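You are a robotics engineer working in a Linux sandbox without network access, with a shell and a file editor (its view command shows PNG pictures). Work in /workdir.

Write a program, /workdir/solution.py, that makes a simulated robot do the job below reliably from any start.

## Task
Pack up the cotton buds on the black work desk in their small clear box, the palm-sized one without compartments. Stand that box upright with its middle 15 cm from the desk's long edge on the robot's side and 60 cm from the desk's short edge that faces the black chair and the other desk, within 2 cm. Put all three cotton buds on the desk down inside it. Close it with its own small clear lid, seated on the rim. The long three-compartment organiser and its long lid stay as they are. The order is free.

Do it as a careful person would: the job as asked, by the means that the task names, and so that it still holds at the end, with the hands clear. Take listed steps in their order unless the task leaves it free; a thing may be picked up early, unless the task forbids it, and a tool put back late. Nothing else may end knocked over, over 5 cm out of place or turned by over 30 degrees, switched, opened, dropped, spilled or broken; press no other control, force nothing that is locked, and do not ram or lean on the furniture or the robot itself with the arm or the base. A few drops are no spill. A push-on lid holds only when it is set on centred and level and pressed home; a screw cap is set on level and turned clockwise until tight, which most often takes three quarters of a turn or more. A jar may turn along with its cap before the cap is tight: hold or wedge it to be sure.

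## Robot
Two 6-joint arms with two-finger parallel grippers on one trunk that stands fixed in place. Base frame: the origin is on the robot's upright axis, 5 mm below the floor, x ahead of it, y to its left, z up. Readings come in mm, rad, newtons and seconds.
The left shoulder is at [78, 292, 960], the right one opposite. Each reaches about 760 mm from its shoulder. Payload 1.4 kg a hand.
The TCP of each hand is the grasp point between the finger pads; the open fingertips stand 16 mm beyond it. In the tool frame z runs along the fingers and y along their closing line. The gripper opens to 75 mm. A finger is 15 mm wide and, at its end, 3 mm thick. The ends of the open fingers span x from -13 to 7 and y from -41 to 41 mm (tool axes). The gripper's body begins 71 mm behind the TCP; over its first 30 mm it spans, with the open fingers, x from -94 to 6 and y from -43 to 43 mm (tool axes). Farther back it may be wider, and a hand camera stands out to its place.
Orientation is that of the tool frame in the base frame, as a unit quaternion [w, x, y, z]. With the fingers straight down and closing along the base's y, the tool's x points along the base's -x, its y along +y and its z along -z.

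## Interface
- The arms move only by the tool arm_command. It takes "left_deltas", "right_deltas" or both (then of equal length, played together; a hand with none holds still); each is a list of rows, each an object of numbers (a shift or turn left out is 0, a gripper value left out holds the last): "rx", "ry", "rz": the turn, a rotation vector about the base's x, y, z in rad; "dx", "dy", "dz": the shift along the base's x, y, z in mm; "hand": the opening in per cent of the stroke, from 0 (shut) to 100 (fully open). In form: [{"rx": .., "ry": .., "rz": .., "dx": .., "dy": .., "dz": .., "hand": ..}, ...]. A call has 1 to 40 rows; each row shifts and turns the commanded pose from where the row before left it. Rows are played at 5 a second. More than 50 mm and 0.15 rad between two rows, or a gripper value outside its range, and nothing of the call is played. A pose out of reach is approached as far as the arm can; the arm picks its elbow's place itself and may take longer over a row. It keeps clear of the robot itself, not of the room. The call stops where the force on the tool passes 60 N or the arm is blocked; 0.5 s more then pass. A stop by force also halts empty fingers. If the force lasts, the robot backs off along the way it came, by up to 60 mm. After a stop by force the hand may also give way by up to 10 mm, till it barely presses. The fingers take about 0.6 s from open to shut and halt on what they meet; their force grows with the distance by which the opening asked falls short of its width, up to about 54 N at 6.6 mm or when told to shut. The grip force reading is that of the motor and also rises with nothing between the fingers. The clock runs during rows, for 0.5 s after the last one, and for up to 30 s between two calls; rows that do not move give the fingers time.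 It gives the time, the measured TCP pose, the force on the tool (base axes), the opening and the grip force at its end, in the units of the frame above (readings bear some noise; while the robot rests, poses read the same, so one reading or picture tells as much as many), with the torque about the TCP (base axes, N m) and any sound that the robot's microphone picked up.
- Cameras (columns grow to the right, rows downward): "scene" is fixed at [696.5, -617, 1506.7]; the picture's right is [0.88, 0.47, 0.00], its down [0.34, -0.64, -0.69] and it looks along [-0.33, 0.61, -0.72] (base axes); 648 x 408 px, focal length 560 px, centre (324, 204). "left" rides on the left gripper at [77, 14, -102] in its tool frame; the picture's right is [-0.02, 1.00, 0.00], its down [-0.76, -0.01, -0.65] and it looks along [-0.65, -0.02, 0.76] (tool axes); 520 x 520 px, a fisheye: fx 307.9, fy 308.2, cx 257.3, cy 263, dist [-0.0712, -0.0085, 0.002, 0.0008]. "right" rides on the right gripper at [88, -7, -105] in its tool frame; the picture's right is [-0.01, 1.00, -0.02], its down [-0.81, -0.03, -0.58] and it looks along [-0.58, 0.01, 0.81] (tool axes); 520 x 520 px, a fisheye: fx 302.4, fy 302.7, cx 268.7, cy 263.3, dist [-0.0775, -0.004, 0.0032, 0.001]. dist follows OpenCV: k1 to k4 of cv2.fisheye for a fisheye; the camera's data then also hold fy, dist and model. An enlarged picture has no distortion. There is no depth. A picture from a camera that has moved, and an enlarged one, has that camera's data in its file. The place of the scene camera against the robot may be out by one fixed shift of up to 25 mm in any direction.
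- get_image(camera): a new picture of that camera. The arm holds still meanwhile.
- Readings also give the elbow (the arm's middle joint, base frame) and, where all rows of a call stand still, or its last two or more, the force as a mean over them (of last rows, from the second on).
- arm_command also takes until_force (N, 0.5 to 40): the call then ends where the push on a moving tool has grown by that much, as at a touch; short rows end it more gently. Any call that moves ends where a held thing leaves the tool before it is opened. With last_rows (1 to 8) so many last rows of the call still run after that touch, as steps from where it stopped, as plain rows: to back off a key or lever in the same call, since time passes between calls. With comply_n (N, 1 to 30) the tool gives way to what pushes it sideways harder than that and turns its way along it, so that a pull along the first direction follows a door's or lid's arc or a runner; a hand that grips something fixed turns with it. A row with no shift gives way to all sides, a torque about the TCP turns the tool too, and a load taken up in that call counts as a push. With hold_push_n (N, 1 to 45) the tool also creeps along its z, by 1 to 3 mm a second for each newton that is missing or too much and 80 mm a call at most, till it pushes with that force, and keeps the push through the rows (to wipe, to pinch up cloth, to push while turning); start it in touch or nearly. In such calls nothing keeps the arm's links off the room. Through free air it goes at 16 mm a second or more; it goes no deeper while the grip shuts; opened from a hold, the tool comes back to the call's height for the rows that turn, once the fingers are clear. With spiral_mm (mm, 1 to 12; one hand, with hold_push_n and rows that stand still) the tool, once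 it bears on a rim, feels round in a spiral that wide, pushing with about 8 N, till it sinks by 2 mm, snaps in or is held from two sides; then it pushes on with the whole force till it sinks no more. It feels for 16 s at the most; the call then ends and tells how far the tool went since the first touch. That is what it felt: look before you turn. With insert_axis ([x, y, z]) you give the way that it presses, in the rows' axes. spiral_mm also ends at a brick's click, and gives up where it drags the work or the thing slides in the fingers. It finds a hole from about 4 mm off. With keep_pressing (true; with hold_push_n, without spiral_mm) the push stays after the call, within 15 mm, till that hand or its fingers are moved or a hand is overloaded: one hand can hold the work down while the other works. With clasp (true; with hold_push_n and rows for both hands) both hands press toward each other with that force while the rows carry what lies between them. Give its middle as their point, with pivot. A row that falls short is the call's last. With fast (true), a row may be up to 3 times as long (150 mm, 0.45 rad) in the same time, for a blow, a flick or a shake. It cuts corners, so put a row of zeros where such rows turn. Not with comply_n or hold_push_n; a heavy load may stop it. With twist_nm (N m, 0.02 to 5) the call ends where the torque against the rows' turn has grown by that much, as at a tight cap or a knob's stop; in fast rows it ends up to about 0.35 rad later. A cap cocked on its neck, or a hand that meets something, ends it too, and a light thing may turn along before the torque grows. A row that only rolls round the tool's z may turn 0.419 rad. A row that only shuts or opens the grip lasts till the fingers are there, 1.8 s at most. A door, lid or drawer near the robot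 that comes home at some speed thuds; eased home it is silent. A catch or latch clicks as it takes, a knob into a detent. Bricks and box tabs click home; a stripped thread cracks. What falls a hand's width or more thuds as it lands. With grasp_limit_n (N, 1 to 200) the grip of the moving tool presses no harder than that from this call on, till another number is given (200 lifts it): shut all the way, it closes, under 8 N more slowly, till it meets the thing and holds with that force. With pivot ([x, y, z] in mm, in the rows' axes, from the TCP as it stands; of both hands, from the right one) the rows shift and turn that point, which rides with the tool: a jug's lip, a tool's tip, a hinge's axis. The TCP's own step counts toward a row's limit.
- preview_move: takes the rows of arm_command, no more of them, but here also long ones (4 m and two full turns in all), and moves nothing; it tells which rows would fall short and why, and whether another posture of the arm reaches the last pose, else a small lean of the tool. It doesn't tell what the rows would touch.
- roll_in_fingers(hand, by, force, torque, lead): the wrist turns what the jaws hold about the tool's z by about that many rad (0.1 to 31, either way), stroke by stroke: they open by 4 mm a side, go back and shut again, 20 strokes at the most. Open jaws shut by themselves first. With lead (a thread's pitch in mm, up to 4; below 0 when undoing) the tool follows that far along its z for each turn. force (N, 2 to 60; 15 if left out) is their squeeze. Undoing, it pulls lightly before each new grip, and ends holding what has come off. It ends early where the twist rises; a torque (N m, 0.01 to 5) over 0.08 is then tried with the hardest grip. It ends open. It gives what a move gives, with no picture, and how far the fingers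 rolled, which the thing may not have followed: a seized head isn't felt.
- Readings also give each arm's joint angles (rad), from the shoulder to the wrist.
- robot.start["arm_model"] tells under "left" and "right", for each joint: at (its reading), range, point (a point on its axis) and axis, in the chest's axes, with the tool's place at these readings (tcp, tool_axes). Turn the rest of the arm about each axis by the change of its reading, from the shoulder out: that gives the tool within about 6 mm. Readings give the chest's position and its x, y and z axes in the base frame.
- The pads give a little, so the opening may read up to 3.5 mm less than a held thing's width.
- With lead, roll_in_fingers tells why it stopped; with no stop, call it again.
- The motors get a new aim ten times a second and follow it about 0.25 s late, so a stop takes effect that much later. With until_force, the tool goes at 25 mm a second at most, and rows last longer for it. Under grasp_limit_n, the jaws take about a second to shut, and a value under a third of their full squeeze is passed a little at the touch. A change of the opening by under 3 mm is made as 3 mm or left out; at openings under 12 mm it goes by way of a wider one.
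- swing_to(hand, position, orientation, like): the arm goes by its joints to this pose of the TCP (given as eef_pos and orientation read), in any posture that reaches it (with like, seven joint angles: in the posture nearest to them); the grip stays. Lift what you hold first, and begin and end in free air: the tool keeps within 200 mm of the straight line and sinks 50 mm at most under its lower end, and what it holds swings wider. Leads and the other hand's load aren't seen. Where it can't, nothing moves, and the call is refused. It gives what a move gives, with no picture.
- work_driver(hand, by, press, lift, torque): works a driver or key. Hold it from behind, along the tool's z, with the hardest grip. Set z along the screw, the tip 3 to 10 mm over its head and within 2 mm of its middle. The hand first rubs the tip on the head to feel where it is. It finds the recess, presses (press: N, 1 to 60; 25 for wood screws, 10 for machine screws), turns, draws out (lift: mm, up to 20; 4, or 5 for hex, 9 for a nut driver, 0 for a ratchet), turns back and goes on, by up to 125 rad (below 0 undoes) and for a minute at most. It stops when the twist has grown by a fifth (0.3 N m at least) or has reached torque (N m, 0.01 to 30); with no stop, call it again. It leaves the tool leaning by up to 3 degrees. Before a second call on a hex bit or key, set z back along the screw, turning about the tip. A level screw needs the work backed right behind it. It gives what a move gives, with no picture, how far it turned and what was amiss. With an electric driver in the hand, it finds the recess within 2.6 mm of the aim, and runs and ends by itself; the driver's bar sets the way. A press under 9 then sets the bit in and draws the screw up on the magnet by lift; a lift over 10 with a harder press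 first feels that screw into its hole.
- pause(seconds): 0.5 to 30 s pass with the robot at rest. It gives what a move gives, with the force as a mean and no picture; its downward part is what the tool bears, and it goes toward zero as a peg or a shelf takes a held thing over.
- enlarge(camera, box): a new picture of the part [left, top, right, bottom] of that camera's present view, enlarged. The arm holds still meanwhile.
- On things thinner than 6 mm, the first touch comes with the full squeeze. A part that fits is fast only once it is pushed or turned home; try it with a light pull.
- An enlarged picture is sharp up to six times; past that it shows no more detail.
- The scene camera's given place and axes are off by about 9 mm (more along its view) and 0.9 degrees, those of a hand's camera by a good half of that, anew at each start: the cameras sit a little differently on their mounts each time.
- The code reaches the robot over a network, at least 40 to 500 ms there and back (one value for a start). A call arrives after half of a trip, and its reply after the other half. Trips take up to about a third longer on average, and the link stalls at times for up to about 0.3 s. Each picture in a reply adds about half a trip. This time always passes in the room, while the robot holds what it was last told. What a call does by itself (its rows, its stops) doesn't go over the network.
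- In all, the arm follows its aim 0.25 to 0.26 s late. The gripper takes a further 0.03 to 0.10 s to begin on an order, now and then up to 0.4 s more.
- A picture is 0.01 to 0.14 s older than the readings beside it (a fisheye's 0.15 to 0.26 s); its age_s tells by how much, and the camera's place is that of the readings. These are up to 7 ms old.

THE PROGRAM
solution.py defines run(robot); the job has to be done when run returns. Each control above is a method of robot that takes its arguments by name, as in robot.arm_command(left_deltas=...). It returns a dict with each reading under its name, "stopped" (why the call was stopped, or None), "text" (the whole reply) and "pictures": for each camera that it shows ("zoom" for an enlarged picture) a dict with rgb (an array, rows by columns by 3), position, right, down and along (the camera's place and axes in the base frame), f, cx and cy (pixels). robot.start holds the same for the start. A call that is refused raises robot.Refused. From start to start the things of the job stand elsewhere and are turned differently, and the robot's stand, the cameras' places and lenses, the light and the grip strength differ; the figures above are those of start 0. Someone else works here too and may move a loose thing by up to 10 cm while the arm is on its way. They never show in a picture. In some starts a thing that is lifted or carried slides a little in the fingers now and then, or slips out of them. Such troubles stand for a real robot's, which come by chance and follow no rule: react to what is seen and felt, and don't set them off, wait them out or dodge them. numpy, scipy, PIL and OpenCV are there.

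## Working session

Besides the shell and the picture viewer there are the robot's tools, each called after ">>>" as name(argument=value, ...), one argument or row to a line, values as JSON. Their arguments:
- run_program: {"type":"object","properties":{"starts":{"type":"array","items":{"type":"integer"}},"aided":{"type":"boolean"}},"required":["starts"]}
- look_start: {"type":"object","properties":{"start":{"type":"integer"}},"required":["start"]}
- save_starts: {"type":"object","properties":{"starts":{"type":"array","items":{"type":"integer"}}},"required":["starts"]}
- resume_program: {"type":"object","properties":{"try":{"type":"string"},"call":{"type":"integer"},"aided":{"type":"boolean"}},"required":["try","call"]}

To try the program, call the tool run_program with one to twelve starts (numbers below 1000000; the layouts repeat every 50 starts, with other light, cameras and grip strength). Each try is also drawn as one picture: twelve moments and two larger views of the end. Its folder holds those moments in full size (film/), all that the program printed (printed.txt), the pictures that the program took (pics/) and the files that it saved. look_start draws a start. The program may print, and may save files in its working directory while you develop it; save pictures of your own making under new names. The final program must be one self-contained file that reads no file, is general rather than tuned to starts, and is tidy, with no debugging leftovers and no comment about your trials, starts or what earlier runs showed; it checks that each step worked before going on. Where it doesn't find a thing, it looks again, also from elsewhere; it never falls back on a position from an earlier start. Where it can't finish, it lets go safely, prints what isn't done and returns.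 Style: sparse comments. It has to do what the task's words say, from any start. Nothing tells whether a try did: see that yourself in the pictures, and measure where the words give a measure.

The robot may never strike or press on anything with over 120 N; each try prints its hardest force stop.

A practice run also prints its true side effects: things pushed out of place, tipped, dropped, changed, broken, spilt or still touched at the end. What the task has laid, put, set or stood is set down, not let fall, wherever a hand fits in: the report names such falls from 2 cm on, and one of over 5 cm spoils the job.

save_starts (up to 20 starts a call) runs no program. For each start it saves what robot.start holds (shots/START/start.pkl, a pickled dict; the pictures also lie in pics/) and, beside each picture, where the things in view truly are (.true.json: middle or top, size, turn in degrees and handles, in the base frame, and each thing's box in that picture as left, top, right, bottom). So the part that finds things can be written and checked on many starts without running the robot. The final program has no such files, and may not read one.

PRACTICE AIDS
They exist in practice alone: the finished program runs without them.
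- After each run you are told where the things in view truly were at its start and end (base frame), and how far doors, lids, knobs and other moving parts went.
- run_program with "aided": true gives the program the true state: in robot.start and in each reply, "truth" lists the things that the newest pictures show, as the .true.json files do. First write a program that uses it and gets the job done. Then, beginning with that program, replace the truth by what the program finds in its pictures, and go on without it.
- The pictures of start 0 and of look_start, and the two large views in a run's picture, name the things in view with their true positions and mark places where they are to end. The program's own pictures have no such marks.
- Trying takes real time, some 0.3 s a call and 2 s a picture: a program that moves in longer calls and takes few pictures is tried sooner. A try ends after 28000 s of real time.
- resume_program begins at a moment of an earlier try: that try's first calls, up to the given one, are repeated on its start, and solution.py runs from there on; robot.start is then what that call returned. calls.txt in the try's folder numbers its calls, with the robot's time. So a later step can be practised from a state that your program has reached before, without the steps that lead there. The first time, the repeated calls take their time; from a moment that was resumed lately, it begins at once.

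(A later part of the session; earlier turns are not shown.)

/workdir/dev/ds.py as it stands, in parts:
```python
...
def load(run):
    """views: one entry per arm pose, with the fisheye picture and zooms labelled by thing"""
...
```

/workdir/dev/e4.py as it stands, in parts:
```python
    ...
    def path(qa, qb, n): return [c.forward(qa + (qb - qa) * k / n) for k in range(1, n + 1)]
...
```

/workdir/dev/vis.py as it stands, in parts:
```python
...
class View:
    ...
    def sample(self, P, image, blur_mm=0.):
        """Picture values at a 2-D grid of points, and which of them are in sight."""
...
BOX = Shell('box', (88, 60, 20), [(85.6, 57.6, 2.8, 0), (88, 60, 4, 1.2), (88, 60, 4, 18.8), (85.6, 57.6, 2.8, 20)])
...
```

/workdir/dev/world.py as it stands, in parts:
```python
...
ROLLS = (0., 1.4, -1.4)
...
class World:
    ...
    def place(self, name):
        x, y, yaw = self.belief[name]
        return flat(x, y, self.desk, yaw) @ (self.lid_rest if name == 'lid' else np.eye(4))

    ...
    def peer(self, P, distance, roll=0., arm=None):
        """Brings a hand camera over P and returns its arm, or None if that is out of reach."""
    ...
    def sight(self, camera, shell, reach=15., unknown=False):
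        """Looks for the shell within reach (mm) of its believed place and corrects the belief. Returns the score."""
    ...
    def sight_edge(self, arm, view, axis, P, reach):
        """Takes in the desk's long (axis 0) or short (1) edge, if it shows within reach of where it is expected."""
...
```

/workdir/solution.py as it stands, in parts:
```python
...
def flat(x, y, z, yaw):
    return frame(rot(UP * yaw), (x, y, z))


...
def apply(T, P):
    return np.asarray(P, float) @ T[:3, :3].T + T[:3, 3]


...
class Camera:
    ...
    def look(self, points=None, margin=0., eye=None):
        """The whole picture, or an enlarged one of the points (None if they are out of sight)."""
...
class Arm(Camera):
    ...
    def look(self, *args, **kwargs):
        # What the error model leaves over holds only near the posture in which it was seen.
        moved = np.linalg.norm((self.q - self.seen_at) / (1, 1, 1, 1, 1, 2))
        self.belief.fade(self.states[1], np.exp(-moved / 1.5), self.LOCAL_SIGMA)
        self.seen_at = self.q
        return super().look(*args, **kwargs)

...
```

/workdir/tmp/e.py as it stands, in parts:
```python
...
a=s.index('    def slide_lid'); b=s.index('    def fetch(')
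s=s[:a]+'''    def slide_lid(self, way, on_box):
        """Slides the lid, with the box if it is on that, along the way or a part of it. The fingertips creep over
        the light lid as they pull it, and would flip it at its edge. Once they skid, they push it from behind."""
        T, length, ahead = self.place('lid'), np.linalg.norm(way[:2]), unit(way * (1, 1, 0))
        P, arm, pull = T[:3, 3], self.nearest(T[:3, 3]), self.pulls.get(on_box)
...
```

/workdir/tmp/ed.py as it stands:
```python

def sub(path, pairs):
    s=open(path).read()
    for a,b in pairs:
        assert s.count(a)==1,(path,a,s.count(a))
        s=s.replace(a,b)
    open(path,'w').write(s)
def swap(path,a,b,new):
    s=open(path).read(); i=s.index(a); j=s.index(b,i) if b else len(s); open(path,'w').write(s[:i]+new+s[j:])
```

>>> run_program(
  starts=[325,352,371,326],
  aided=true,
)

```text
start 325: the program ran to its end; ended at 814 s after 310 calls; force stops 0; side effects: none; picture: runs/075_start325/film.png
truly, at the start (base frame, mm): cotton bud box middle [502.0, -128.0, 756.0], turned 1.0 degrees; work desk top [727.0, 146.0, 746.0], turned -87.0 degrees; cotton bud middle [378.0, 334.0, 748.0], turned -91.0 degrees; cotton bud middle [430.0, 154.0, 748.0], turned 67.0 degrees; cotton bud middle [645.0, 189.0, 748.0], turned 137.0 degrees; cotton bud box lid middle [704.0, 41.0, 750.0], turned 129.0 degrees; practice tile middle [631.0, 431.0, 751.0], turned -52.0 degrees
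truly, at the end (base frame, mm): cotton bud box middle [510.0, 123.0, 756.0], turned -12.0 degrees; work desk top [727.0, 146.0, 746.0], turned -87.0 degrees; cotton bud middle [511.0, 147.0, 752.0], turned 168.0 degrees; cotton bud middle [504.0, 118.0, 752.0], turned -15.0 degrees; cotton bud middle [508.0, 134.0, 752.0], turned 171.0 degrees; cotton bud box lid middle [510.0, 122.0, 765.0], turned 168.0 degrees; practice tile middle [631.0, 431.0, 751.0], turned -52.0 degrees; sixty second key middle [662.0, 598.0, 836.0], slid to -0.0 (shut 0.0, open 2.0)
truly, parts that move: sixty second key slides from 0 (shut) to 2 (open) mm: -0 at the start, -0 to -0 on the way, -0 at the end; thirty second key slides from 0 (shut) to 2 (open) mm: -0 at the start, -0 to -0 on the way, -0 at the end
VERDICT goal [-8. -2.] buds 3 lid [ 0. -1.  9.] 0 setbacks 0 sets 1 presses 1

start 352: the program ran to its end; ended at 722 s after 301 calls; force stops 0; side effects: none; picture: runs/075_start352/film.png
truly, at the start (base frame, mm): cotton bud box middle [471.0, -126.0, 762.0], turned -2.0 degrees; work desk top [710.0, -6.0, 752.0], turned -92.0 degrees; cotton bud middle [387.0, 225.0, 754.0], turned -58.0 degrees; cotton bud middle [397.0, 28.0, 754.0], turned 155.0 degrees; cotton bud middle [637.0, 214.0, 754.0], turned -149.0 degrees; cotton bud box lid middle [674.0, -108.0, 757.0], turned -126.0 degrees; practice tile middle [656.0, 317.0, 757.0], turned 23.0 degrees
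truly, at the end (base frame, mm): cotton bud box middle [504.0, -10.0, 762.0], turned 26.0 degrees; work desk top [710.0, -6.0, 752.0], turned -92.0 degrees; cotton bud middle [511.0, -33.0, 758.0], turned 24.0 degrees; cotton bud middle [501.0, -12.0, 758.0], turned -161.0 degrees; cotton bud middle [506.0, -23.0, 758.0], turned -158.0 degrees; cotton bud box lid middle [505.0, -10.0, 772.0], turned -154.0 degrees; sixty second key middle [688.0, 450.0, 842.0], slid to -0.0 (shut 0.0, open 2.0); thirty second key middle [692.0, 534.0, 842.0], slid to -0.0 (shut 0.0, open 2.0)
truly, parts that move: sixty second key slides from 0 (shut) to 2 (open) mm: -0 at the start, -0 to -0 on the way, -0 at the end; thirty second key slides from 0 (shut) to 2 (open) mm: -0 at the start, -0 to -0 on the way, -0 at the end
VERDICT goal [ 4. -1.] buds 3 lid [ 1.  0. 10.] 0 setbacks 0 sets 1 presses 1

start 371: the program ran to its end; ended at 647 s after 270 calls; force stops 0; side effects: none; picture: runs/075_start371/film.png
truly, at the start (base frame, mm): cotton bud box middle [442.0, -271.0, 768.0], turned -5.0 degrees; work desk top [699.0, 34.0, 758.0], turned -93.0 degrees; cotton bud middle [409.0, 229.0, 760.0], turned 145.0 degrees; cotton bud middle [368.0, -177.0, 760.0], turned -118.0 degrees; cotton bud middle [576.0, 229.0, 760.0], turned 117.0 degrees; cotton bud box lid middle [631.0, 31.0, 762.0], turned -153.0 degrees; nail sticker sheet middle [689.0, -331.0, 758.0], its own corners [[664.0, -376.0, 758.0], [725.0, -367.0, 758.0], [714.0, -286.0, 758.0], [653.0, -295.0, 758.0]], 100% lying open
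truly, at the end (base frame, mm): cotton bud box middle [484.0, 37.0, 768.0], turned -20.0 degrees; work desk top [699.0, 34.0, 758.0], turned -93.0 degrees; cotton bud middle [478.0, 32.0, 764.0], turned 160.0 degrees; cotton bud middle [486.0, 55.0, 764.0], turned 165.0 degrees; cotton bud middle [482.0, 45.0, 764.0], turned 159.0 degrees; cotton bud box lid middle [484.0, 37.0, 777.0], turned 160.0 degrees; sixty second key middle [682.0, 490.0, 848.0], slid to -0.0 (shut 0.0, open 2.0); practice tile middle [639.0, 346.0, 763.0], turned -40.0 degrees; thirty second key middle [687.0, 573.0, 848.0], slid to -0.0 (shut 0.0, open 2.0)
truly, parts that move: sixty second key slides from 0 (shut) to 2 (open) mm: -0 at the start, -0 to -0 on the way, -0 at the end; thirty second key slides from 0 (shut) to 2 (open) mm: -0 at the start, -0 to -0 on the way, -0 at the end
VERDICT goal [-5.  2.] buds 3 lid [0. 0. 9.] 0 setbacks 0 sets 1 presses 1

start 326: the program ran to its end; ended at 765 s after 303 calls; force stops 0; side effects: none; picture: runs/075_start326/film.png
truly, at the start (base frame, mm): cotton bud box middle [455.0, -115.0, 756.0], turned 7.0 degrees; work desk top [733.0, 137.0, 746.0], turned -87.0 degrees; cotton bud middle [412.0, 125.0, 748.0], turned -49.0 degrees; cotton bud middle [424.0, 27.0, 748.0], turned 70.0 degrees; cotton bud middle [651.0, 297.0, 748.0], turned -64.0 degrees; cotton bud box lid middle [626.0, 28.0, 750.0], turned -115.0 degrees
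truly, at the end (base frame, mm): cotton bud box middle [521.0, 122.0, 756.0], turned -13.0 degrees; work desk top [733.0, 137.0, 746.0], turned -87.0 degrees; cotton bud middle [516.0, 121.0, 752.0], turned -11.0 degrees; cotton bud middle [522.0, 147.0, 752.0], turned -13.0 degrees; cotton bud middle [518.0, 130.0, 752.0], turned -11.0 degrees; cotton bud box lid middle [521.0, 122.0, 765.0], turned -13.0 degrees; sixty second key middle [671.0, 589.0, 836.0], slid to -0.0 (shut 0.0, open 2.0)
truly, parts that move: sixty second key slides from 0 (shut) to 2 (open) mm: -0 at the start, -0 to -0 on the way, -0 at the end; thirty second key slides from 0 (shut) to 2 (open) mm: -0 at the start, -0 to -0 on the way, -0 at the end
VERDICT goal [-3.  6.] buds 3 lid [0. 0. 9.] 0 setbacks 2 sets 1 presses 1
```

```bash
cd /workdir && python3 dev/final.py && python3 -m py_compile solution.py && wc -l solution.py && (python3 -m pyflakes solution.py 2>&1 | head); grep -nE "dbg|show\(|truth|open\(|print\(|pickle|VIEWS|LOG|misfit" solution.py; python3 - <<'E'
import ast,re,collections
src=open('/workdir/solution.py').read(); t=ast.parse(src)
names=[n.name for n in ast.walk(t) if isinstance(n,(ast.FunctionDef,ast.ClassDef))]
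names+=[x.id for n in t.body if isinstance(n,ast.Assign) for x in ast.walk(n.targets[0]) if isinstance(x,ast.Name)]
names+=[a.asname or a.name for n in t.body if isinstance(n,(ast.Import,ast.ImportFrom)) for a in n.names]
print('unused',[n for n in names if len(re.findall(r'\b%s\b'%n,src))<2])
for f in ast.walk(t):
    if isinstance(f,ast.FunctionDef):
        st={x.id for x in ast.walk(f) if isinstance(x,ast.Name) and isinstance(x.ctx,ast.Store)}|{a.arg for a in f.args.args}
        ld={x.id for x in ast.walk(f) if isinstance(x,ast.Name) and isinstance(x.ctx,ast.Load)}
        if st-ld-{'_','self'}: print(f.name,st-ld-{'_','self'})
sa={x.attr for x in ast.walk(t) if isinstance(x,ast.Attribute) and isinstance(x.ctx,ast.Store)}; la={x.attr for x in ast.walk(t) if isinstance(x,ast.Attribute) and isinstance(x.ctx,ast.Load)}
print(sa-la, max(map(len,src.split('\n'))))
E
grep -nE "#" solution.py; awk 'length>122{print NR": "length}' solution.py; grep -n -B3 -A1 "^def camera_frame\|^JOINTS\|^WORK_ZONE\|^SLOTS" solution.py
```

```text
1583 solution.py
python3.13: No module named pyflakes
1581:        print(f'Stopped, as {reason}. Not done:', '; '.join(name for *_, name in steps))
unused ['__getitem__', '__contains__']
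set() 127
694:        # What the error model leaves over holds only near the posture in which it was seen.
835:TRIM = 3.  # The long edge's wood-coloured trim looks like the floor.
963:        # On shiny ground the flat lid may show only from the fixed camera's side.
296: 127
1050: 123
1078: 125
50-    return np.arctan2(T[1, 0], T[0, 0])
51-
52-
53:def camera_frame(pic):
54-    u, _, vt = np.linalg.svd(np.column_stack([pic['right'], pic['down'], pic['along']]))
--
466-    return np.array([P[int(r), 0] + across * (np.polyval(line, int(r)) - 0.5) for r in ends])
467-
468-
469:JOINTS = [0, 1, 3, 4, 5, 6]
470-DOWN = np.diag([-1., 1., -1.])
--
829-        return seen == 3
830-
831-
832:WORK_ZONE = np.array([(240., -480.), (800., 520.)])
833-LOOKOUTS = [(450, -250), (450, 0), (450, 250), (620, -150), (620, 100), (600, 330)]
--
1097-        return seated, ends, sides
1098-
1099-
1100:SLOTS = (10., -10., 0.)
1101-PRESS = 45.
```

```bash
cd /workdir && awk 'length>120{print NR": "length": "$0}' solution.py; ls runs/075_start325 runs/061*/ | head -40; cat dev/x.py
```

```text
281: 122:         grey, _ = view.sample(apply(T @ flat(0, 0, BOX.size[2], k * np.pi / 2), np.dstack([x, y, 0 * x])), view.grey, 0.2)
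296: 127:     grey, _ = view.sample(apply(T, np.dstack(np.meshgrid(np.arange(-32, 32, .5), np.arange(-20, 20, .5), 0.))), view.grey, 0.5)
1026: 121:             if not any(self.peer(P, 220, roll, arm) and self.sight_edge(arm, arm.look(), axis, P, 50) for roll in ROLLS):
1050: 123:             return all(np.linalg.norm((T - B)[:2, 3]) > (30 if abs(T[:2, 0] @ B[:2, 0]) > 0.95 else 12) for B in self.buds)
1078: 125:             if len(buds) < len(self.packed) and self.peer(self.place('box')[:3, 3], 190, roll, arm) and self.sight(arm, BOX):
runs/061_start151/:
calls.txt
film
film.png
pics
printed.txt
solution.py

runs/061_start159/:
calls.txt
film
film.png
pics
printed.txt
solution.py

runs/061_start165/:
calls.txt
film
film.png
pics
printed.txt
solution.py

runs/075_start325:
calls.txt
dbg.txt
film
film.png
log.pkl
pics
printed.txt
solution.py
views.pkl
def wrap(a, period=2 * np.pi):
    return (a + period / 2) % period - period / 2


NAMES = {'box': 'cotton bud box', 'lid': 'cotton bud box lid', 'closed box': 'cotton bud box lid'}
def tpose(name, k=0):
    t = truth(name)[k]
    return flat(*t['centre'][:2], t['foot_top_z'][0], np.radians(t['yaw']))
def show(*names):
    for n in names or ('cotton bud box', 'cotton bud box lid'):
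        for t in truth(n): dbg('TRUE', n[7:], t['centre'], t['yaw'], t['tilt'], t['foot_top_z'])
def true_goal():
    t = truth('work desk')[0]; a = np.radians(t['yaw']); u = np.array([np.cos(a), np.sin(a)]); v = np.array([-u[1], u[0]])
    return np.array(t['top'][:2]) + u * (t['size'][0] / 2 - 596.5) - v * (t['size'][1] / 2 - 146)
def err(w, shell):
    if not truth('work desk'): return ''
    if shell is None: return w.goal[:2] - true_goal()
    if not truth(NAMES[shell.name]): return ''
    T = tpose(NAMES[shell.name]); P = w.place(shell.name)
    return np.r_[(P - T)[:3, 3], np.degrees(wrap(yaw_of(P) - yaw_of(T), np.pi))]
def buderr(ends):
    if ends is None or not truth('cotton bud'): return ''
    return min((ends.mean(axis=0)[:2] - t['centre'][:2] for t in truth('cotton bud')), key=np.linalg.norm)
def verdict(job):
    if not truth('work desk'): return
    job.scene.look(); B, Ld = truth('cotton bud box')[0], truth('cotton bud box lid')[0]; T = tpose('cotton bud box')
    n = sum(BOX.gap(T, [t['centre']]) == 0 for t in truth('cotton bud'))
    print('VERDICT goal', (T[:2, 3] - true_goal()).round(), 'buds', n, 'lid', np.subtract(Ld['centre'], B['centre']), Ld['tilt'], 'setbacks', sum('SETBACK' in l for l in _OUT), 'sets', sum('] ON' in l for l in _OUT), 'presses', sum('] PRESS' in l for l in _OUT))
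def rel(job, tag):
    if not truth('work desk'): return
    uv = View(job.scene.lens, job.scene.eye()).project(job.place('lid')[:3, 3])
    job.scene.robot.enlarge(camera='scene', box=np.clip(np.r_[uv - 45, uv + 45], 0, (648, 408) * 2).astype(int).tolist())
    for c in ('left', 'right'):
        if sum('cotton bud box' in t['name'] for t in LOG[-1][2]['truth']) < 2: job.scene.robot.get_image(camera=c)
    B, Ld = truth('cotton bud box')[0], truth('cotton bud box lid')[0]
    dbg('REL', tag, 'box', B['centre'][:2], B['yaw'], 'lid', np.subtract(Ld['centre'], B['centre']), wrap(Ld['yaw'] - B['yaw'], 180), 'tilt', Ld['tilt'], np.subtract(Ld['foot_top_z'], B['foot_top_z'][0]), 'belief', (job.place('lid')[:2, 3] - Ld['centre'][:2]).round())
def state(self, tag, arm):
    if not truth('work desk'): return
    rel(self, tag); B, Ld = truth('cotton bud box')[0], truth('cotton bud box lid')[0]
    d = np.subtract(Ld['centre'], B['centre']); a = np.radians(B['tilt']); R = rot(-UP * yaw_of(arm.facing(tpose('cotton bud box'))))
    dbg('STATE', tag, B['centre'], 'tilts', B['tilt'], Ld['tilt'], 'foot', B['foot_top_z'][0], 'rel', (rot((0, -a, 0)) @ R @ d).round(1), (R @ arm.force).round(), 'tcp', (R @ arm.reading[:3, 3]).round(), arm.width)
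```

```bash
cd /workdir && cat > tmp/e.py <<'E'
import sys; sys.path.insert(0,'tmp')
from ed import *
sub('dev/vis.py',[
('''        grey, _ = view.sample(apply(T @ flat(0, 0, BOX.size[2], k * np.pi / 2), np.dstack([x, y, 0 * x])), view.grey, 0.2)
''','''        side = T @ flat(0, 0, BOX.size[2], k * np.pi / 2)
        grey, _ = view.sample(apply(side, np.dstack([x, y, 0 * x])), view.grey, 0.2)
'''),
('''    grey, _ = view.sample(apply(T, np.dstack(np.meshgrid(np.arange(-32, 32, .5), np.arange(-20, 20, .5), 0.))), view.grey, 0.5)
''','''    grid = np.dstack(np.meshgrid(np.arange(-32, 32, .5), np.arange(-20, 20, .5), 0.))
    grey, _ = view.sample(apply(T, grid), view.grey, 0.5)
''')])
sub('dev/world.py',[
('''            if not any(self.peer(P, 220, roll, arm) and self.sight_edge(arm, arm.look(), axis, P, 50) for roll in ROLLS):
''','''            views = (arm.look() for roll in ROLLS if self.peer(P, 220, roll, arm))
            if not any(self.sight_edge(arm, view, axis, P, 50) for view in views):
'''),
('''            return all(np.linalg.norm((T - B)[:2, 3]) > (30 if abs(T[:2, 0] @ B[:2, 0]) > 0.95 else 12) for B in self.buds)
''','''            return all(np.linalg.norm((T - B)[:2, 3]) > (30 if abs(T[:2, 0] @ B[:2, 0]) > 0.95 else 12)
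                       for B in self.buds)
'''),
('''            if len(buds) < len(self.packed) and self.peer(self.place('box')[:3, 3], 190, roll, arm) and self.sight(arm, BOX):
''','''            if len(buds) >= len(self.packed):
                break
            if self.peer(self.place('box')[:3, 3], 190, roll, arm) and self.sight(arm, BOX):
''')])
E
python3 tmp/e.py && python3 dev/final.py && python3 -m py_compile solution.py && cp solution.py dev/tidy76.py && df -h /workdir | tail -1
```

```text
/dev/vda        252G   27G   55G  33% /
```

>>> run_program(
  starts=[308,401,403,406,407,410,413,414,420,423,425,429],
)

```text
start 308: the program ran to its end; ended at 800 s after 277 calls; force stops 0; side effects: none; picture: runs/076_start308/film.png
truly, at the start (base frame, mm): cotton bud box middle [441.0, -249.0, 758.0], turned 0.0 degrees; work desk top [706.0, 50.0, 748.0], turned -89.0 degrees; cotton bud middle [407.0, 234.0, 750.0], turned -3.0 degrees; cotton bud middle [435.0, -169.0, 750.0], turned -131.0 degrees; cotton bud middle [684.0, 153.0, 750.0], turned -81.0 degrees; cotton bud box lid middle [670.0, -28.0, 753.0], turned -104.0 degrees
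truly, at the end (base frame, mm): cotton bud box middle [501.0, 29.0, 758.0], turned 3.0 degrees; work desk top [706.0, 50.0, 748.0], turned -89.0 degrees; cotton bud middle [497.0, 21.0, 754.0], turned 2.0 degrees; cotton bud middle [496.0, 38.0, 754.0], turned -174.0 degrees; cotton bud middle [499.0, 31.0, 754.0], turned 3.0 degrees; cotton bud box lid middle [501.0, 30.0, 768.0], turned -177.0 degrees; sixty second key middle [662.0, 504.0, 838.0], slid to -0.0 (shut 0.0, open 2.0); thirty second key middle [661.0, 588.0, 838.0], slid to -0.0 (shut 0.0, open 2.0)
truly, parts that move: sixty second key slides from 0 (shut) to 2 (open) mm: -0 at the start, -0 to -0 on the way, -0 at the end; thirty second key slides from 0 (shut) to 2 (open) mm: -0 at the start, -0 to -0 on the way, -0 at the end

start 401: the program ran to its end; ended at 620 s after 243 calls; force stops 0; side effects: none; picture: runs/076_start401/film.png
truly, at the start (base frame, mm): cotton bud box middle [401.0, -124.0, 768.0], turned -3.0 degrees; work desk top [652.0, 47.0, 758.0], turned -91.0 degrees; cotton bud middle [428.0, 196.0, 760.0], turned -139.0 degrees; cotton bud middle [357.0, -3.0, 760.0], turned 64.0 degrees; cotton bud middle [586.0, 70.0, 760.0], turned 91.0 degrees; cotton bud box lid middle [582.0, -150.0, 763.0], turned 29.0 degrees; nail sticker sheet middle [658.0, -317.0, 759.0], its own corners [[635.0, -363.0, 758.0], [696.0, -352.0, 758.0], [681.0, -271.0, 758.0], [620.0, -283.0, 758.0]], 100% lying open
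truly, at the end (base frame, mm): cotton bud box middle [444.0, 37.0, 768.0], turned -5.0 degrees; work desk top [652.0, 47.0, 758.0], turned -91.0 degrees; cotton bud middle [438.0, 14.0, 764.0], turned 175.0 degrees; cotton bud middle [441.0, 45.0, 764.0], turned -5.0 degrees; cotton bud middle [440.0, 31.0, 764.0], turned 175.0 degrees; cotton bud box lid middle [445.0, 38.0, 778.0], turned -5.0 degrees; practice tile middle [559.0, 397.0, 763.0], turned -18.0 degrees; sixty second key middle [616.0, 502.0, 848.0], slid to -0.0 (shut 0.0, open 2.0); thirty second key middle [617.0, 586.0, 848.0], slid to -0.0 (shut 0.0, open 2.0); nail lamp middle [651.0, 544.0, 803.0], turned -91.0 degrees
truly, parts that move: sixty second key slides from 0 (shut) to 2 (open) mm: -0 at the start, -0 to -0 on the way, -0 at the end; thirty second key slides from 0 (shut) to 2 (open) mm: -0 at the start, -0 to -0 on the way, -0 at the end

start 403: the program ran to its end; ended at 760 s after 290 calls; force stops 0; side effects: none; picture: runs/076_start403/film.png
truly, at the start (base frame, mm): cotton bud box middle [480.0, -187.0, 764.0], turned 9.0 degrees; work desk top [681.0, 107.0, 754.0], turned -84.0 degrees; cotton bud middle [376.0, 126.0, 756.0], turned 128.0 degrees; cotton bud middle [468.0, -70.0, 756.0], turned 62.0 degrees; cotton bud middle [546.0, 321.0, 756.0], turned -77.0 degrees; cotton bud box lid middle [659.0, -92.0, 758.0], turned 73.0 degrees
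truly, at the end (base frame, mm): cotton bud box middle [474.0, 78.0, 764.0], turned -2.0 degrees; work desk top [681.0, 107.0, 754.0], turned -84.0 degrees; cotton bud middle [469.0, 63.0, 760.0], turned 178.0 degrees; cotton bud middle [471.0, 89.0, 760.0], turned 0.0 degrees; cotton bud middle [471.0, 78.0, 760.0], turned 0.0 degrees; cotton bud box lid middle [474.0, 78.0, 773.0], turned -2.0 degrees; sixty second key middle [596.0, 555.0, 844.0], slid to -0.0 (shut 0.0, open 2.0); practice tile middle [574.0, 434.0, 759.0], turned 4.0 degrees; thirty second key middle [588.0, 639.0, 844.0], slid to -0.0 (shut 0.0, open 2.0); nail lamp middle [626.0, 600.0, 798.0], turned -84.0 degrees
truly, parts that move: sixty second key slides from 0 (shut) to 2 (open) mm: -0 at the start, -0 to -0 on the way, -0 at the end; thirty second key slides from 0 (shut) to 2 (open) mm: -0 at the start, -0 to -0 on the way, -0 at the end

start 406: the program ran to its end; ended at 584 s after 227 calls; force stops 0; side effects: none; picture: runs/076_start406/film.png
truly, at the start (base frame, mm): cotton bud box middle [380.0, -306.0, 752.0], turned -7.0 degrees; work desk top [655.0, -34.0, 742.0], turned -96.0 degrees; cotton bud middle [448.0, 74.0, 744.0], turned 108.0 degrees; cotton bud middle [338.0, -112.0, 744.0], turned -31.0 degrees; cotton bud middle [540.0, 10.0, 744.0], turned -68.0 degrees; cotton bud box lid middle [478.0, -186.0, 747.0], turned -66.0 degrees
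truly, at the end (base frame, mm): cotton bud box middle [447.0, -26.0, 752.0], turned -5.0 degrees; work desk top [655.0, -34.0, 742.0], turned -96.0 degrees; cotton bud middle [441.0, -45.0, 748.0], turned 175.0 degrees; cotton bud middle [443.0, -19.0, 748.0], turned -5.0 degrees; cotton bud middle [442.0, -32.0, 748.0], turned -4.0 degrees; cotton bud box lid middle [447.0, -26.0, 762.0], turned -5.0 degrees; sixty second key middle [663.0, 422.0, 832.0], slid to -0.0 (shut 0.0, open 2.0); thirty second key middle [672.0, 506.0, 832.0], slid to -0.0 (shut 0.0, open 2.0); nail sticker sheet middle [625.0, -398.0, 743.0], its own corners [[598.0, -441.0, 742.0], [660.0, -436.0, 742.0], [653.0, -354.0, 742.0], [591.0, -359.0, 742.0]], 100% lying open
truly, parts that move: sixty second key slides from 0 (shut) to 2 (open) mm: -0 at the start, -0 to -0 on the way, -0 at the end; thirty second key slides from 0 (shut) to 2 (open) mm: -0 at the start, -0 to -0 on the way, -0 at the end

start 407: the program ran to its end; ended at 689 s after 277 calls; force stops 0; side effects: none; picture: runs/076_start407/film.png
truly, at the start (base frame, mm): cotton bud box middle [370.0, -222.0, 759.0], turned -8.0 degrees; work desk top [670.0, -20.0, 749.0], turned -93.0 degrees; cotton bud middle [486.0, 151.0, 751.0], turned 148.0 degrees; cotton bud middle [394.0, -155.0, 751.0], turned 0.0 degrees; cotton bud middle [455.0, 208.0, 751.0], turned -4.0 degrees; cotton bud box lid middle [519.0, -185.0, 753.0], turned -82.0 degrees; practice tile middle [616.0, 272.0, 754.0], turned -16.0 degrees; nail sticker sheet middle [661.0, -385.0, 750.0], its own corners [[636.0, -430.0, 749.0], [697.0, -421.0, 749.0], [686.0, -340.0, 749.0], [624.0, -348.0, 749.0]], 100%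 lying open
truly, at the end (base frame, mm): cotton bud box middle [459.0, -20.0, 759.0], turned -6.0 degrees; work desk top [670.0, -20.0, 749.0], turned -93.0 degrees; cotton bud middle [455.0, -25.0, 755.0], turned 176.0 degrees; cotton bud middle [456.0, -14.0, 755.0], turned -9.0 degrees; cotton bud middle [454.0, -36.0, 755.0], turned -8.0 degrees; cotton bud box lid middle [460.0, -20.0, 768.0], turned 174.0 degrees; sixty second key middle [653.0, 436.0, 839.0], slid to -0.0 (shut 0.0, open 2.0); thirty second key middle [657.0, 520.0, 839.0], slid to -0.0 (shut 0.0, open 2.0); practice tile middle [616.0, 272.0, 754.0], turned -16.0 degrees; nail lamp middle [689.0, 476.0, 794.0], turned -93.0 degrees
truly, parts that move: sixty second key slides from 0 (shut) to 2 (open) mm: -0 at the start, -0 to -0 on the way, -0 at the end; thirty second key slides from 0 (shut) to 2 (open) mm: -0 at the start, -0 to -0 on the way, -0 at the end

start 410: the program ran to its end; ended at 630 s after 223 calls; force stops 0; side effects: none; picture: runs/076_start410/film.png
truly, at the start (base frame, mm): cotton bud box middle [434.0, -250.0, 751.0], turned -4.0 degrees; work desk top [733.0, -52.0, 741.0], turned -95.0 degrees; cotton bud middle [589.0, 37.0, 743.0], turned -33.0 degrees; cotton bud middle [493.0, -169.0, 743.0], turned -92.0 degrees; cotton bud middle [636.0, 151.0, 743.0], turned 149.0 degrees; cotton bud box lid middle [602.0, -188.0, 745.0], turned -165.0 degrees
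truly, at the end (base frame, mm): cotton bud box middle [525.0, -44.0, 751.0], turned -7.0 degrees; work desk top [733.0, -52.0, 741.0], turned -95.0 degrees; cotton bud middle [518.0, -63.0, 747.0], turned -5.0 degrees; cotton bud middle [523.0, -38.0, 747.0], turned 173.0 degrees; cotton bud middle [520.0, -49.0, 747.0], turned 173.0 degrees; cotton bud box lid middle [526.0, -44.0, 760.0], turned 173.0 degrees
truly, parts that move: sixty second key slides from 0 (shut) to 2 (open) mm: -0 at the start, -0 to -0 on the way, -0 at the end; thirty second key slides from 0 (shut) to 2 (open) mm: -0 at the start, -0 to -0 on the way, -0 at the end

start 413: the program ran to its end; ended at 554 s after 210 calls; force stops 0; side effects: none; picture: runs/076_start413/film.png
truly, at the start (base frame, mm): cotton bud box middle [376.0, -102.0, 759.0], turned 0.0 degrees; work desk top [659.0, 67.0, 749.0], turned -91.0 degrees; cotton bud middle [460.0, 134.0, 751.0], turned -8.0 degrees; cotton bud middle [363.0, 76.0, 751.0], turned -82.0 degrees; cotton bud middle [529.0, 321.0, 751.0], turned -154.0 degrees; cotton bud box lid middle [521.0, -116.0, 753.0], turned -32.0 degrees; practice tile middle [566.0, 402.0, 754.0], turned -25.0 degrees; sixty second key middle [626.0, 522.0, 839.0], slid to -0.0 (shut 0.0, open 2.0)
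truly, at the end (base frame, mm): cotton bud box middle [451.0, 64.0, 759.0], turned -6.0 degrees; work desk top [659.0, 67.0, 749.0], turned -91.0 degrees; cotton bud middle [447.0, 40.0, 755.0], turned -6.0 degrees; cotton bud middle [450.0, 69.0, 755.0], turned -6.0 degrees; cotton bud middle [446.0, 56.0, 755.0], turned 175.0 degrees; cotton bud box lid middle [451.0, 64.0, 768.0], turned -6.0 degrees; practice tile middle [566.0, 402.0, 754.0], turned -25.0 degrees; sixty second key middle [626.0, 522.0, 839.0], slid to -0.0 (shut 0.0, open 2.0); thirty second key middle [627.0, 606.0, 839.0], slid to -0.0 (shut 0.0, open 2.0); nail lamp middle [660.0, 563.0, 794.0], turned -91.0 degrees
truly, parts that move: sixty second key slides from 0 (shut) to 2 (open) mm: -0 at the start, -0 to -0 on the way, -0 at the end; thirty second key slides from 0 (shut) to 2 (open) mm: -0 at the start, -0 to -0 on the way, -0 at the end

start 414: the program ran to its end; ended at 787 s after 281 calls; force stops 0; side effects: none; picture: runs/076_start414/film.png
truly, at the start (base frame, mm): cotton bud box middle [402.0, -243.0, 768.0], turned 0.0 degrees; work desk top [736.0, 21.0, 758.0], turned -95.0 degrees; cotton bud middle [602.0, 231.0, 760.0], turned 131.0 degrees; cotton bud middle [432.0, -44.0, 760.0], turned 15.0 degrees; cotton bud middle [568.0, 172.0, 760.0], turned -10.0 degrees; cotton bud box lid middle [676.0, -178.0, 762.0], turned -117.0 degrees; nail sticker sheet middle [711.0, -342.0, 758.0], its own corners [[685.0, -386.0, 758.0], [746.0, -380.0, 758.0], [738.0, -299.0, 758.0], [677.0, -305.0, 758.0]], 100% lying open
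truly, at the end (base frame, mm): cotton bud box middle [531.0, 33.0, 768.0], turned -13.0 degrees; work desk top [736.0, 21.0, 758.0], turned -95.0 degrees; cotton bud middle [525.0, 27.0, 764.0], turned 168.0 degrees; cotton bud middle [529.0, 43.0, 764.0], turned -13.0 degrees; cotton bud middle [521.0, 12.0, 764.0], turned -12.0 degrees; cotton bud box lid middle [531.0, 33.0, 777.0], turned 167.0 degrees
truly, parts that move: sixty second key slides from 0 (shut) to 2 (open) mm: -0 at the start, -0 to -0 on the way, -0 at the end; thirty second key slides from 0 (shut) to 2 (open) mm: -0 at the start, -0 to -0 on the way, -0 at the end

start 420: the program ran to its end; ended at 584 s after 233 calls; force stops 0; side effects: none; picture: runs/076_start420/film.png
truly, at the start (base frame, mm): cotton bud box middle [382.0, -318.0, 769.0], turned -6.0 degrees; work desk top [690.0, -3.0, 759.0], turned -95.0 degrees; cotton bud middle [402.0, 227.0, 761.0], turned -176.0 degrees; cotton bud middle [395.0, -194.0, 761.0], turned -4.0 degrees; cotton bud middle [477.0, 161.0, 761.0], turned -106.0 degrees; cotton bud box lid middle [586.0, -252.0, 763.0], turned 125.0 degrees; nail sticker sheet middle [666.0, -366.0, 759.0], its own corners [[639.0, -410.0, 759.0], [701.0, -404.0, 759.0], [693.0, -323.0, 759.0], [631.0, -329.0, 759.0]], 100% lying open
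truly, at the end (base frame, mm): cotton bud box middle [477.0, 2.0, 769.0], turned -7.0 degrees; work desk top [690.0, -3.0, 759.0], turned -95.0 degrees; cotton bud middle [471.0, -14.0, 765.0], turned 172.0 degrees; cotton bud middle [474.0, 9.0, 765.0], turned -7.0 degrees; cotton bud middle [473.0, 0.0, 765.0], turned -7.0 degrees; cotton bud box lid middle [478.0, 2.0, 778.0], turned 173.0 degrees; sixty second key middle [691.0, 454.0, 849.0], slid to -0.0 (shut 0.0, open 2.0); thirty second key middle [699.0, 537.0, 849.0], slid to -0.0 (shut 0.0, open 2.0)
truly, parts that move: sixty second key slides from 0 (shut) to 2 (open) mm: -0 at the start, -0 to -0 on the way, -0 at the end; thirty second key slides from 0 (shut) to 2 (open) mm: -0 at the start, -0 to -0 on the way, -0 at the end

start 423: the program ran to its end; ended at 703 s after 249 calls; force stops 0; side effects: none; picture: runs/076_start423/film.png
truly, at the start (base frame, mm): cotton bud box middle [506.0, -164.0, 757.0], turned 9.0 degrees; work desk top [710.0, 135.0, 747.0], turned -85.0 degrees; cotton bud middle [494.0, 344.0, 749.0], turned -92.0 degrees; cotton bud middle [487.0, -61.0, 749.0], turned -89.0 degrees; cotton bud middle [591.0, 332.0, 749.0], turned 36.0 degrees; cotton bud box lid middle [640.0, -64.0, 752.0], turned 15.0 degrees
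truly, at the end (base frame, mm): cotton bud box middle [505.0, 111.0, 757.0], turned 2.0 degrees; work desk top [710.0, 135.0, 747.0], turned -85.0 degrees; cotton bud middle [504.0, 87.0, 753.0], turned -178.0 degrees; cotton bud middle [500.0, 117.0, 753.0], turned -177.0 degrees; cotton bud middle [501.0, 105.0, 753.0], turned 2.0 degrees; cotton bud box lid middle [505.0, 111.0, 767.0], turned 2.0 degrees; practice tile middle [574.0, 462.0, 752.0], turned -52.0 degrees; sixty second key middle [632.0, 584.0, 837.0], slid to -0.0 (shut 0.0, open 2.0); thirty second key middle [625.0, 668.0, 837.0], slid to -0.0 (shut 0.0, open 2.0)
truly, parts that move: sixty second key slides from 0 (shut) to 2 (open) mm: -0 at the start, -0 to -0 on the way, -0 at the end; thirty second key slides from 0 (shut) to 2 (open) mm: -0 at the start, -0 to -0 on the way, -0 at the end

start 425: the program ran to its end; ended at 962 s after 346 calls; force stops 0; side effects: none; picture: runs/076_start425/film.png
truly, at the start (base frame, mm): cotton bud box middle [502.0, -128.0, 756.0], turned 1.0 degrees; work desk top [727.0, 146.0, 746.0], turned -87.0 degrees; cotton bud middle [378.0, 333.0, 748.0], turned -91.0 degrees; cotton bud middle [430.0, 154.0, 748.0], turned 67.0 degrees; cotton bud middle [645.0, 189.0, 748.0], turned 137.0 degrees; cotton bud box lid middle [704.0, 41.0, 750.0], turned 129.0 degrees
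truly, at the end (base frame, mm): cotton bud box middle [517.0, 125.0, 756.0], turned 9.0 degrees; work desk top [727.0, 146.0, 746.0], turned -87.0 degrees; cotton bud middle [509.0, 147.0, 752.0], turned -168.0 degrees; cotton bud middle [512.0, 124.0, 752.0], turned 6.0 degrees; cotton bud middle [511.0, 132.0, 752.0], turned -173.0 degrees; cotton bud box lid middle [517.0, 125.0, 765.0], turned -171.0 degrees; practice tile middle [631.0, 431.0, 751.0], turned -52.0 degrees; sixty second key middle [662.0, 598.0, 836.0], slid to -0.0 (shut 0.0, open 2.0)
truly, parts that move: sixty second key slides from 0 (shut) to 2 (open) mm: -0 at the start, -0 to -0 on the way, -0 at the end; thirty second key slides from 0 (shut) to 2 (open) mm: -0 at the start, -0 to -0 on the way, -0 at the end

start 429: the program ran to its end; ended at 715 s after 241 calls; force stops 0; side effects: none; picture: runs/076_start429/film.png
truly, at the start (base frame, mm): cotton bud box middle [389.0, -180.0, 755.0], turned 7.0 degrees; work desk top [660.0, 112.0, 745.0], turned -84.0 degrees; cotton bud middle [433.0, 275.0, 747.0], turned -111.0 degrees; cotton bud middle [331.0, 59.0, 747.0], turned -34.0 degrees; cotton bud middle [598.0, 291.0, 747.0], turned 172.0 degrees; cotton bud box lid middle [572.0, -117.0, 750.0], turned 170.0 degrees; practice tile middle [527.0, 425.0, 750.0], turned -10.0 degrees
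truly, at the end (base frame, mm): cotton bud box middle [455.0, 80.0, 755.0], turned 3.0 degrees; work desk top [660.0, 112.0, 745.0], turned -84.0 degrees; cotton bud middle [454.0, 55.0, 751.0], turned -177.0 degrees; cotton bud middle [450.0, 87.0, 751.0], turned 5.0 degrees; cotton bud middle [451.0, 74.0, 751.0], turned -173.0 degrees; cotton bud box lid middle [455.0, 80.0, 765.0], turned -177.0 degrees; practice tile middle [527.0, 425.0, 750.0], turned -10.0 degrees; sixty second key middle [572.0, 560.0, 835.0], slid to -0.0 (shut 0.0, open 2.0); thirty second key middle [563.0, 643.0, 835.0], slid to -0.0 (shut 0.0, open 2.0); nail lamp middle [602.0, 605.0, 790.0], turned -84.0 degrees
truly, parts that move: sixty second key slides from 0 (shut) to 2 (open) mm: -0 at the start, -0 to -0 on the way, -0 at the end; thirty second key slides from 0 (shut) to 2 (open) mm: -0 at the start, -0 to -0 on the way, -0 at the end
```

```bash
cd /workdir && cat > tmp/judge.py <<'E'
"""lines: start | box x y z yaw | desk x y z yaw | 3 x bud x y z | lid x y z yaw"""
import sys,json,glob,numpy as np
size=next(t for f in sorted(glob.glob('shots/*/pics/*scene.true.json'))[:1] for t in (lambda j: j if isinstance(j,list) else next(v for v in j.values() if isinstance(v,list)))(json.load(open(f))) if t['name']=='work desk')['size']
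for l in sys.stdin:
    if not l.strip(): continue
    v=np.array(l.replace('|',' ').split(),float); B,D,U,L=v[1:5],v[5:9],v[9:18].reshape(3,3),v[18:22]
    ax=lambda a:np.array([[np.cos(a),np.sin(a)],[-np.sin(a),np.cos(a)]])
    p=ax(np.radians(D[3]))@(B[:2]-D[:2]); short,long_=size[0]/2-p[0],size[1]/2+p[1]
    e=np.hypot(short-600,long_-150); e2=np.hypot(short-596.5,long_-146)
    ins=sum(np.all(abs(ax(np.radians(B[3]))@(u[:2]-B[:2]))<(12,29)) and u[2]<B[2]+2 for u in U)
    rel=L[:3]-B[:3]; dy=(L[3]-B[3]+90)%180-90
    ok=max(e,e2)<=20 and ins==3 and abs(rel[:2]).max()<=1 and 9<=rel[2]<=10 and abs(dy)<=1 and 9<=B[2]-D[2]<=11
    print(int(v[0]),'OK ' if ok else 'BAD','edges %.0f %.0f off %.0f (mark %.0f)'%(long_,short,e,e2),'buds',ins,'lid',rel,dy)
E
python3 tmp/judge.py <<'E'
308 501 29 758 3 | 706 50 748 -89 | 497 21 754 496 38 754 499 31 754 | 501 30 768 -177
401 444 37 768 -5 | 652 47 758 -91 | 438 14 764 441 45 764 440 31 764 | 445 38 778 -5
403 474 78 764 -2 | 681 107 754 -84 | 469 63 760 471 89 760 471 78 760 | 474 78 773 -2
406 447 -26 752 -5 | 655 -34 742 -96 | 441 -45 748 443 -19 748 442 -32 748 | 447 -26 762 -5
407 459 -20 759 -6 | 670 -20 749 -93 | 455 -25 755 456 -14 755 454 -36 755 | 460 -20 768 174
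410 525 -44 751 -7 | 733 -52 741 -95 | 518 -63 747 523 -38 747 520 -49 747 | 526 -44 760 173
413 451 64 759 -6 | 659 67 749 -91 | 447 40 755 450 69 755 446 56 755 | 451 64 768 -6
414 531 33 768 -13 | 736 21 758 -95 | 525 27 764 529 43 764 521 12 764 | 531 33 777 167
420 477 2 769 -7 | 690 -3 759 -95 | 471 -14 765 474 9 765 473 0 765 | 478 2 778 173
423 505 111 757 2 | 710 135 747 -85 | 504 87 753 500 117 753 501 105 753 | 505 111 767 2
425 517 125 756 9 | 727 146 746 -87 | 509 147 752 512 124 752 511 132 752 | 517 125 765 -171
429 455 80 755 3 | 660 112 745 -84 | 454 55 751 450 87 751 451 74 751 | 455 80 765 -177
E
cat runs/076*/printed.txt
```

```text
308 OK  edges 151 589 off 11 (mark 9) buds 3 lid [ 0.  1. 10.] 0.0
401 OK  edges 148 593 off 7 (mark 4) buds 3 lid [ 1.  1. 10.] 0.0
403 OK  edges 147 599 off 3 (mark 3) buds 3 lid [0. 0. 9.] 0.0
406 OK  edges 148 593 off 7 (mark 4) buds 3 lid [ 0.  0. 10.] 0.0
407 OK  edges 145 595 off 7 (mark 1) buds 3 lid [1. 0. 9.] 0.0
410 OK  edges 148 596 off 4 (mark 2) buds 3 lid [1. 0. 9.] 0.0
413 OK  edges 148 600 off 2 (mark 4) buds 3 lid [0. 0. 9.] 0.0
414 OK  edges 151 601 off 1 (mark 6) buds 3 lid [0. 0. 9.] 0.0
420 OK  edges 143 593 off 10 (mark 4) buds 3 lid [1. 0. 9.] 0.0
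423 OK  edges 150 600 off 1 (mark 5) buds 3 lid [ 0.  0. 10.] 0.0
425 OK  edges 145 597 off 6 (mark 1) buds 3 lid [0. 0. 9.] 0.0
429 OK  edges 149 596 off 4 (mark 3) buds 3 lid [ 0.  0. 10.] 0.0
```

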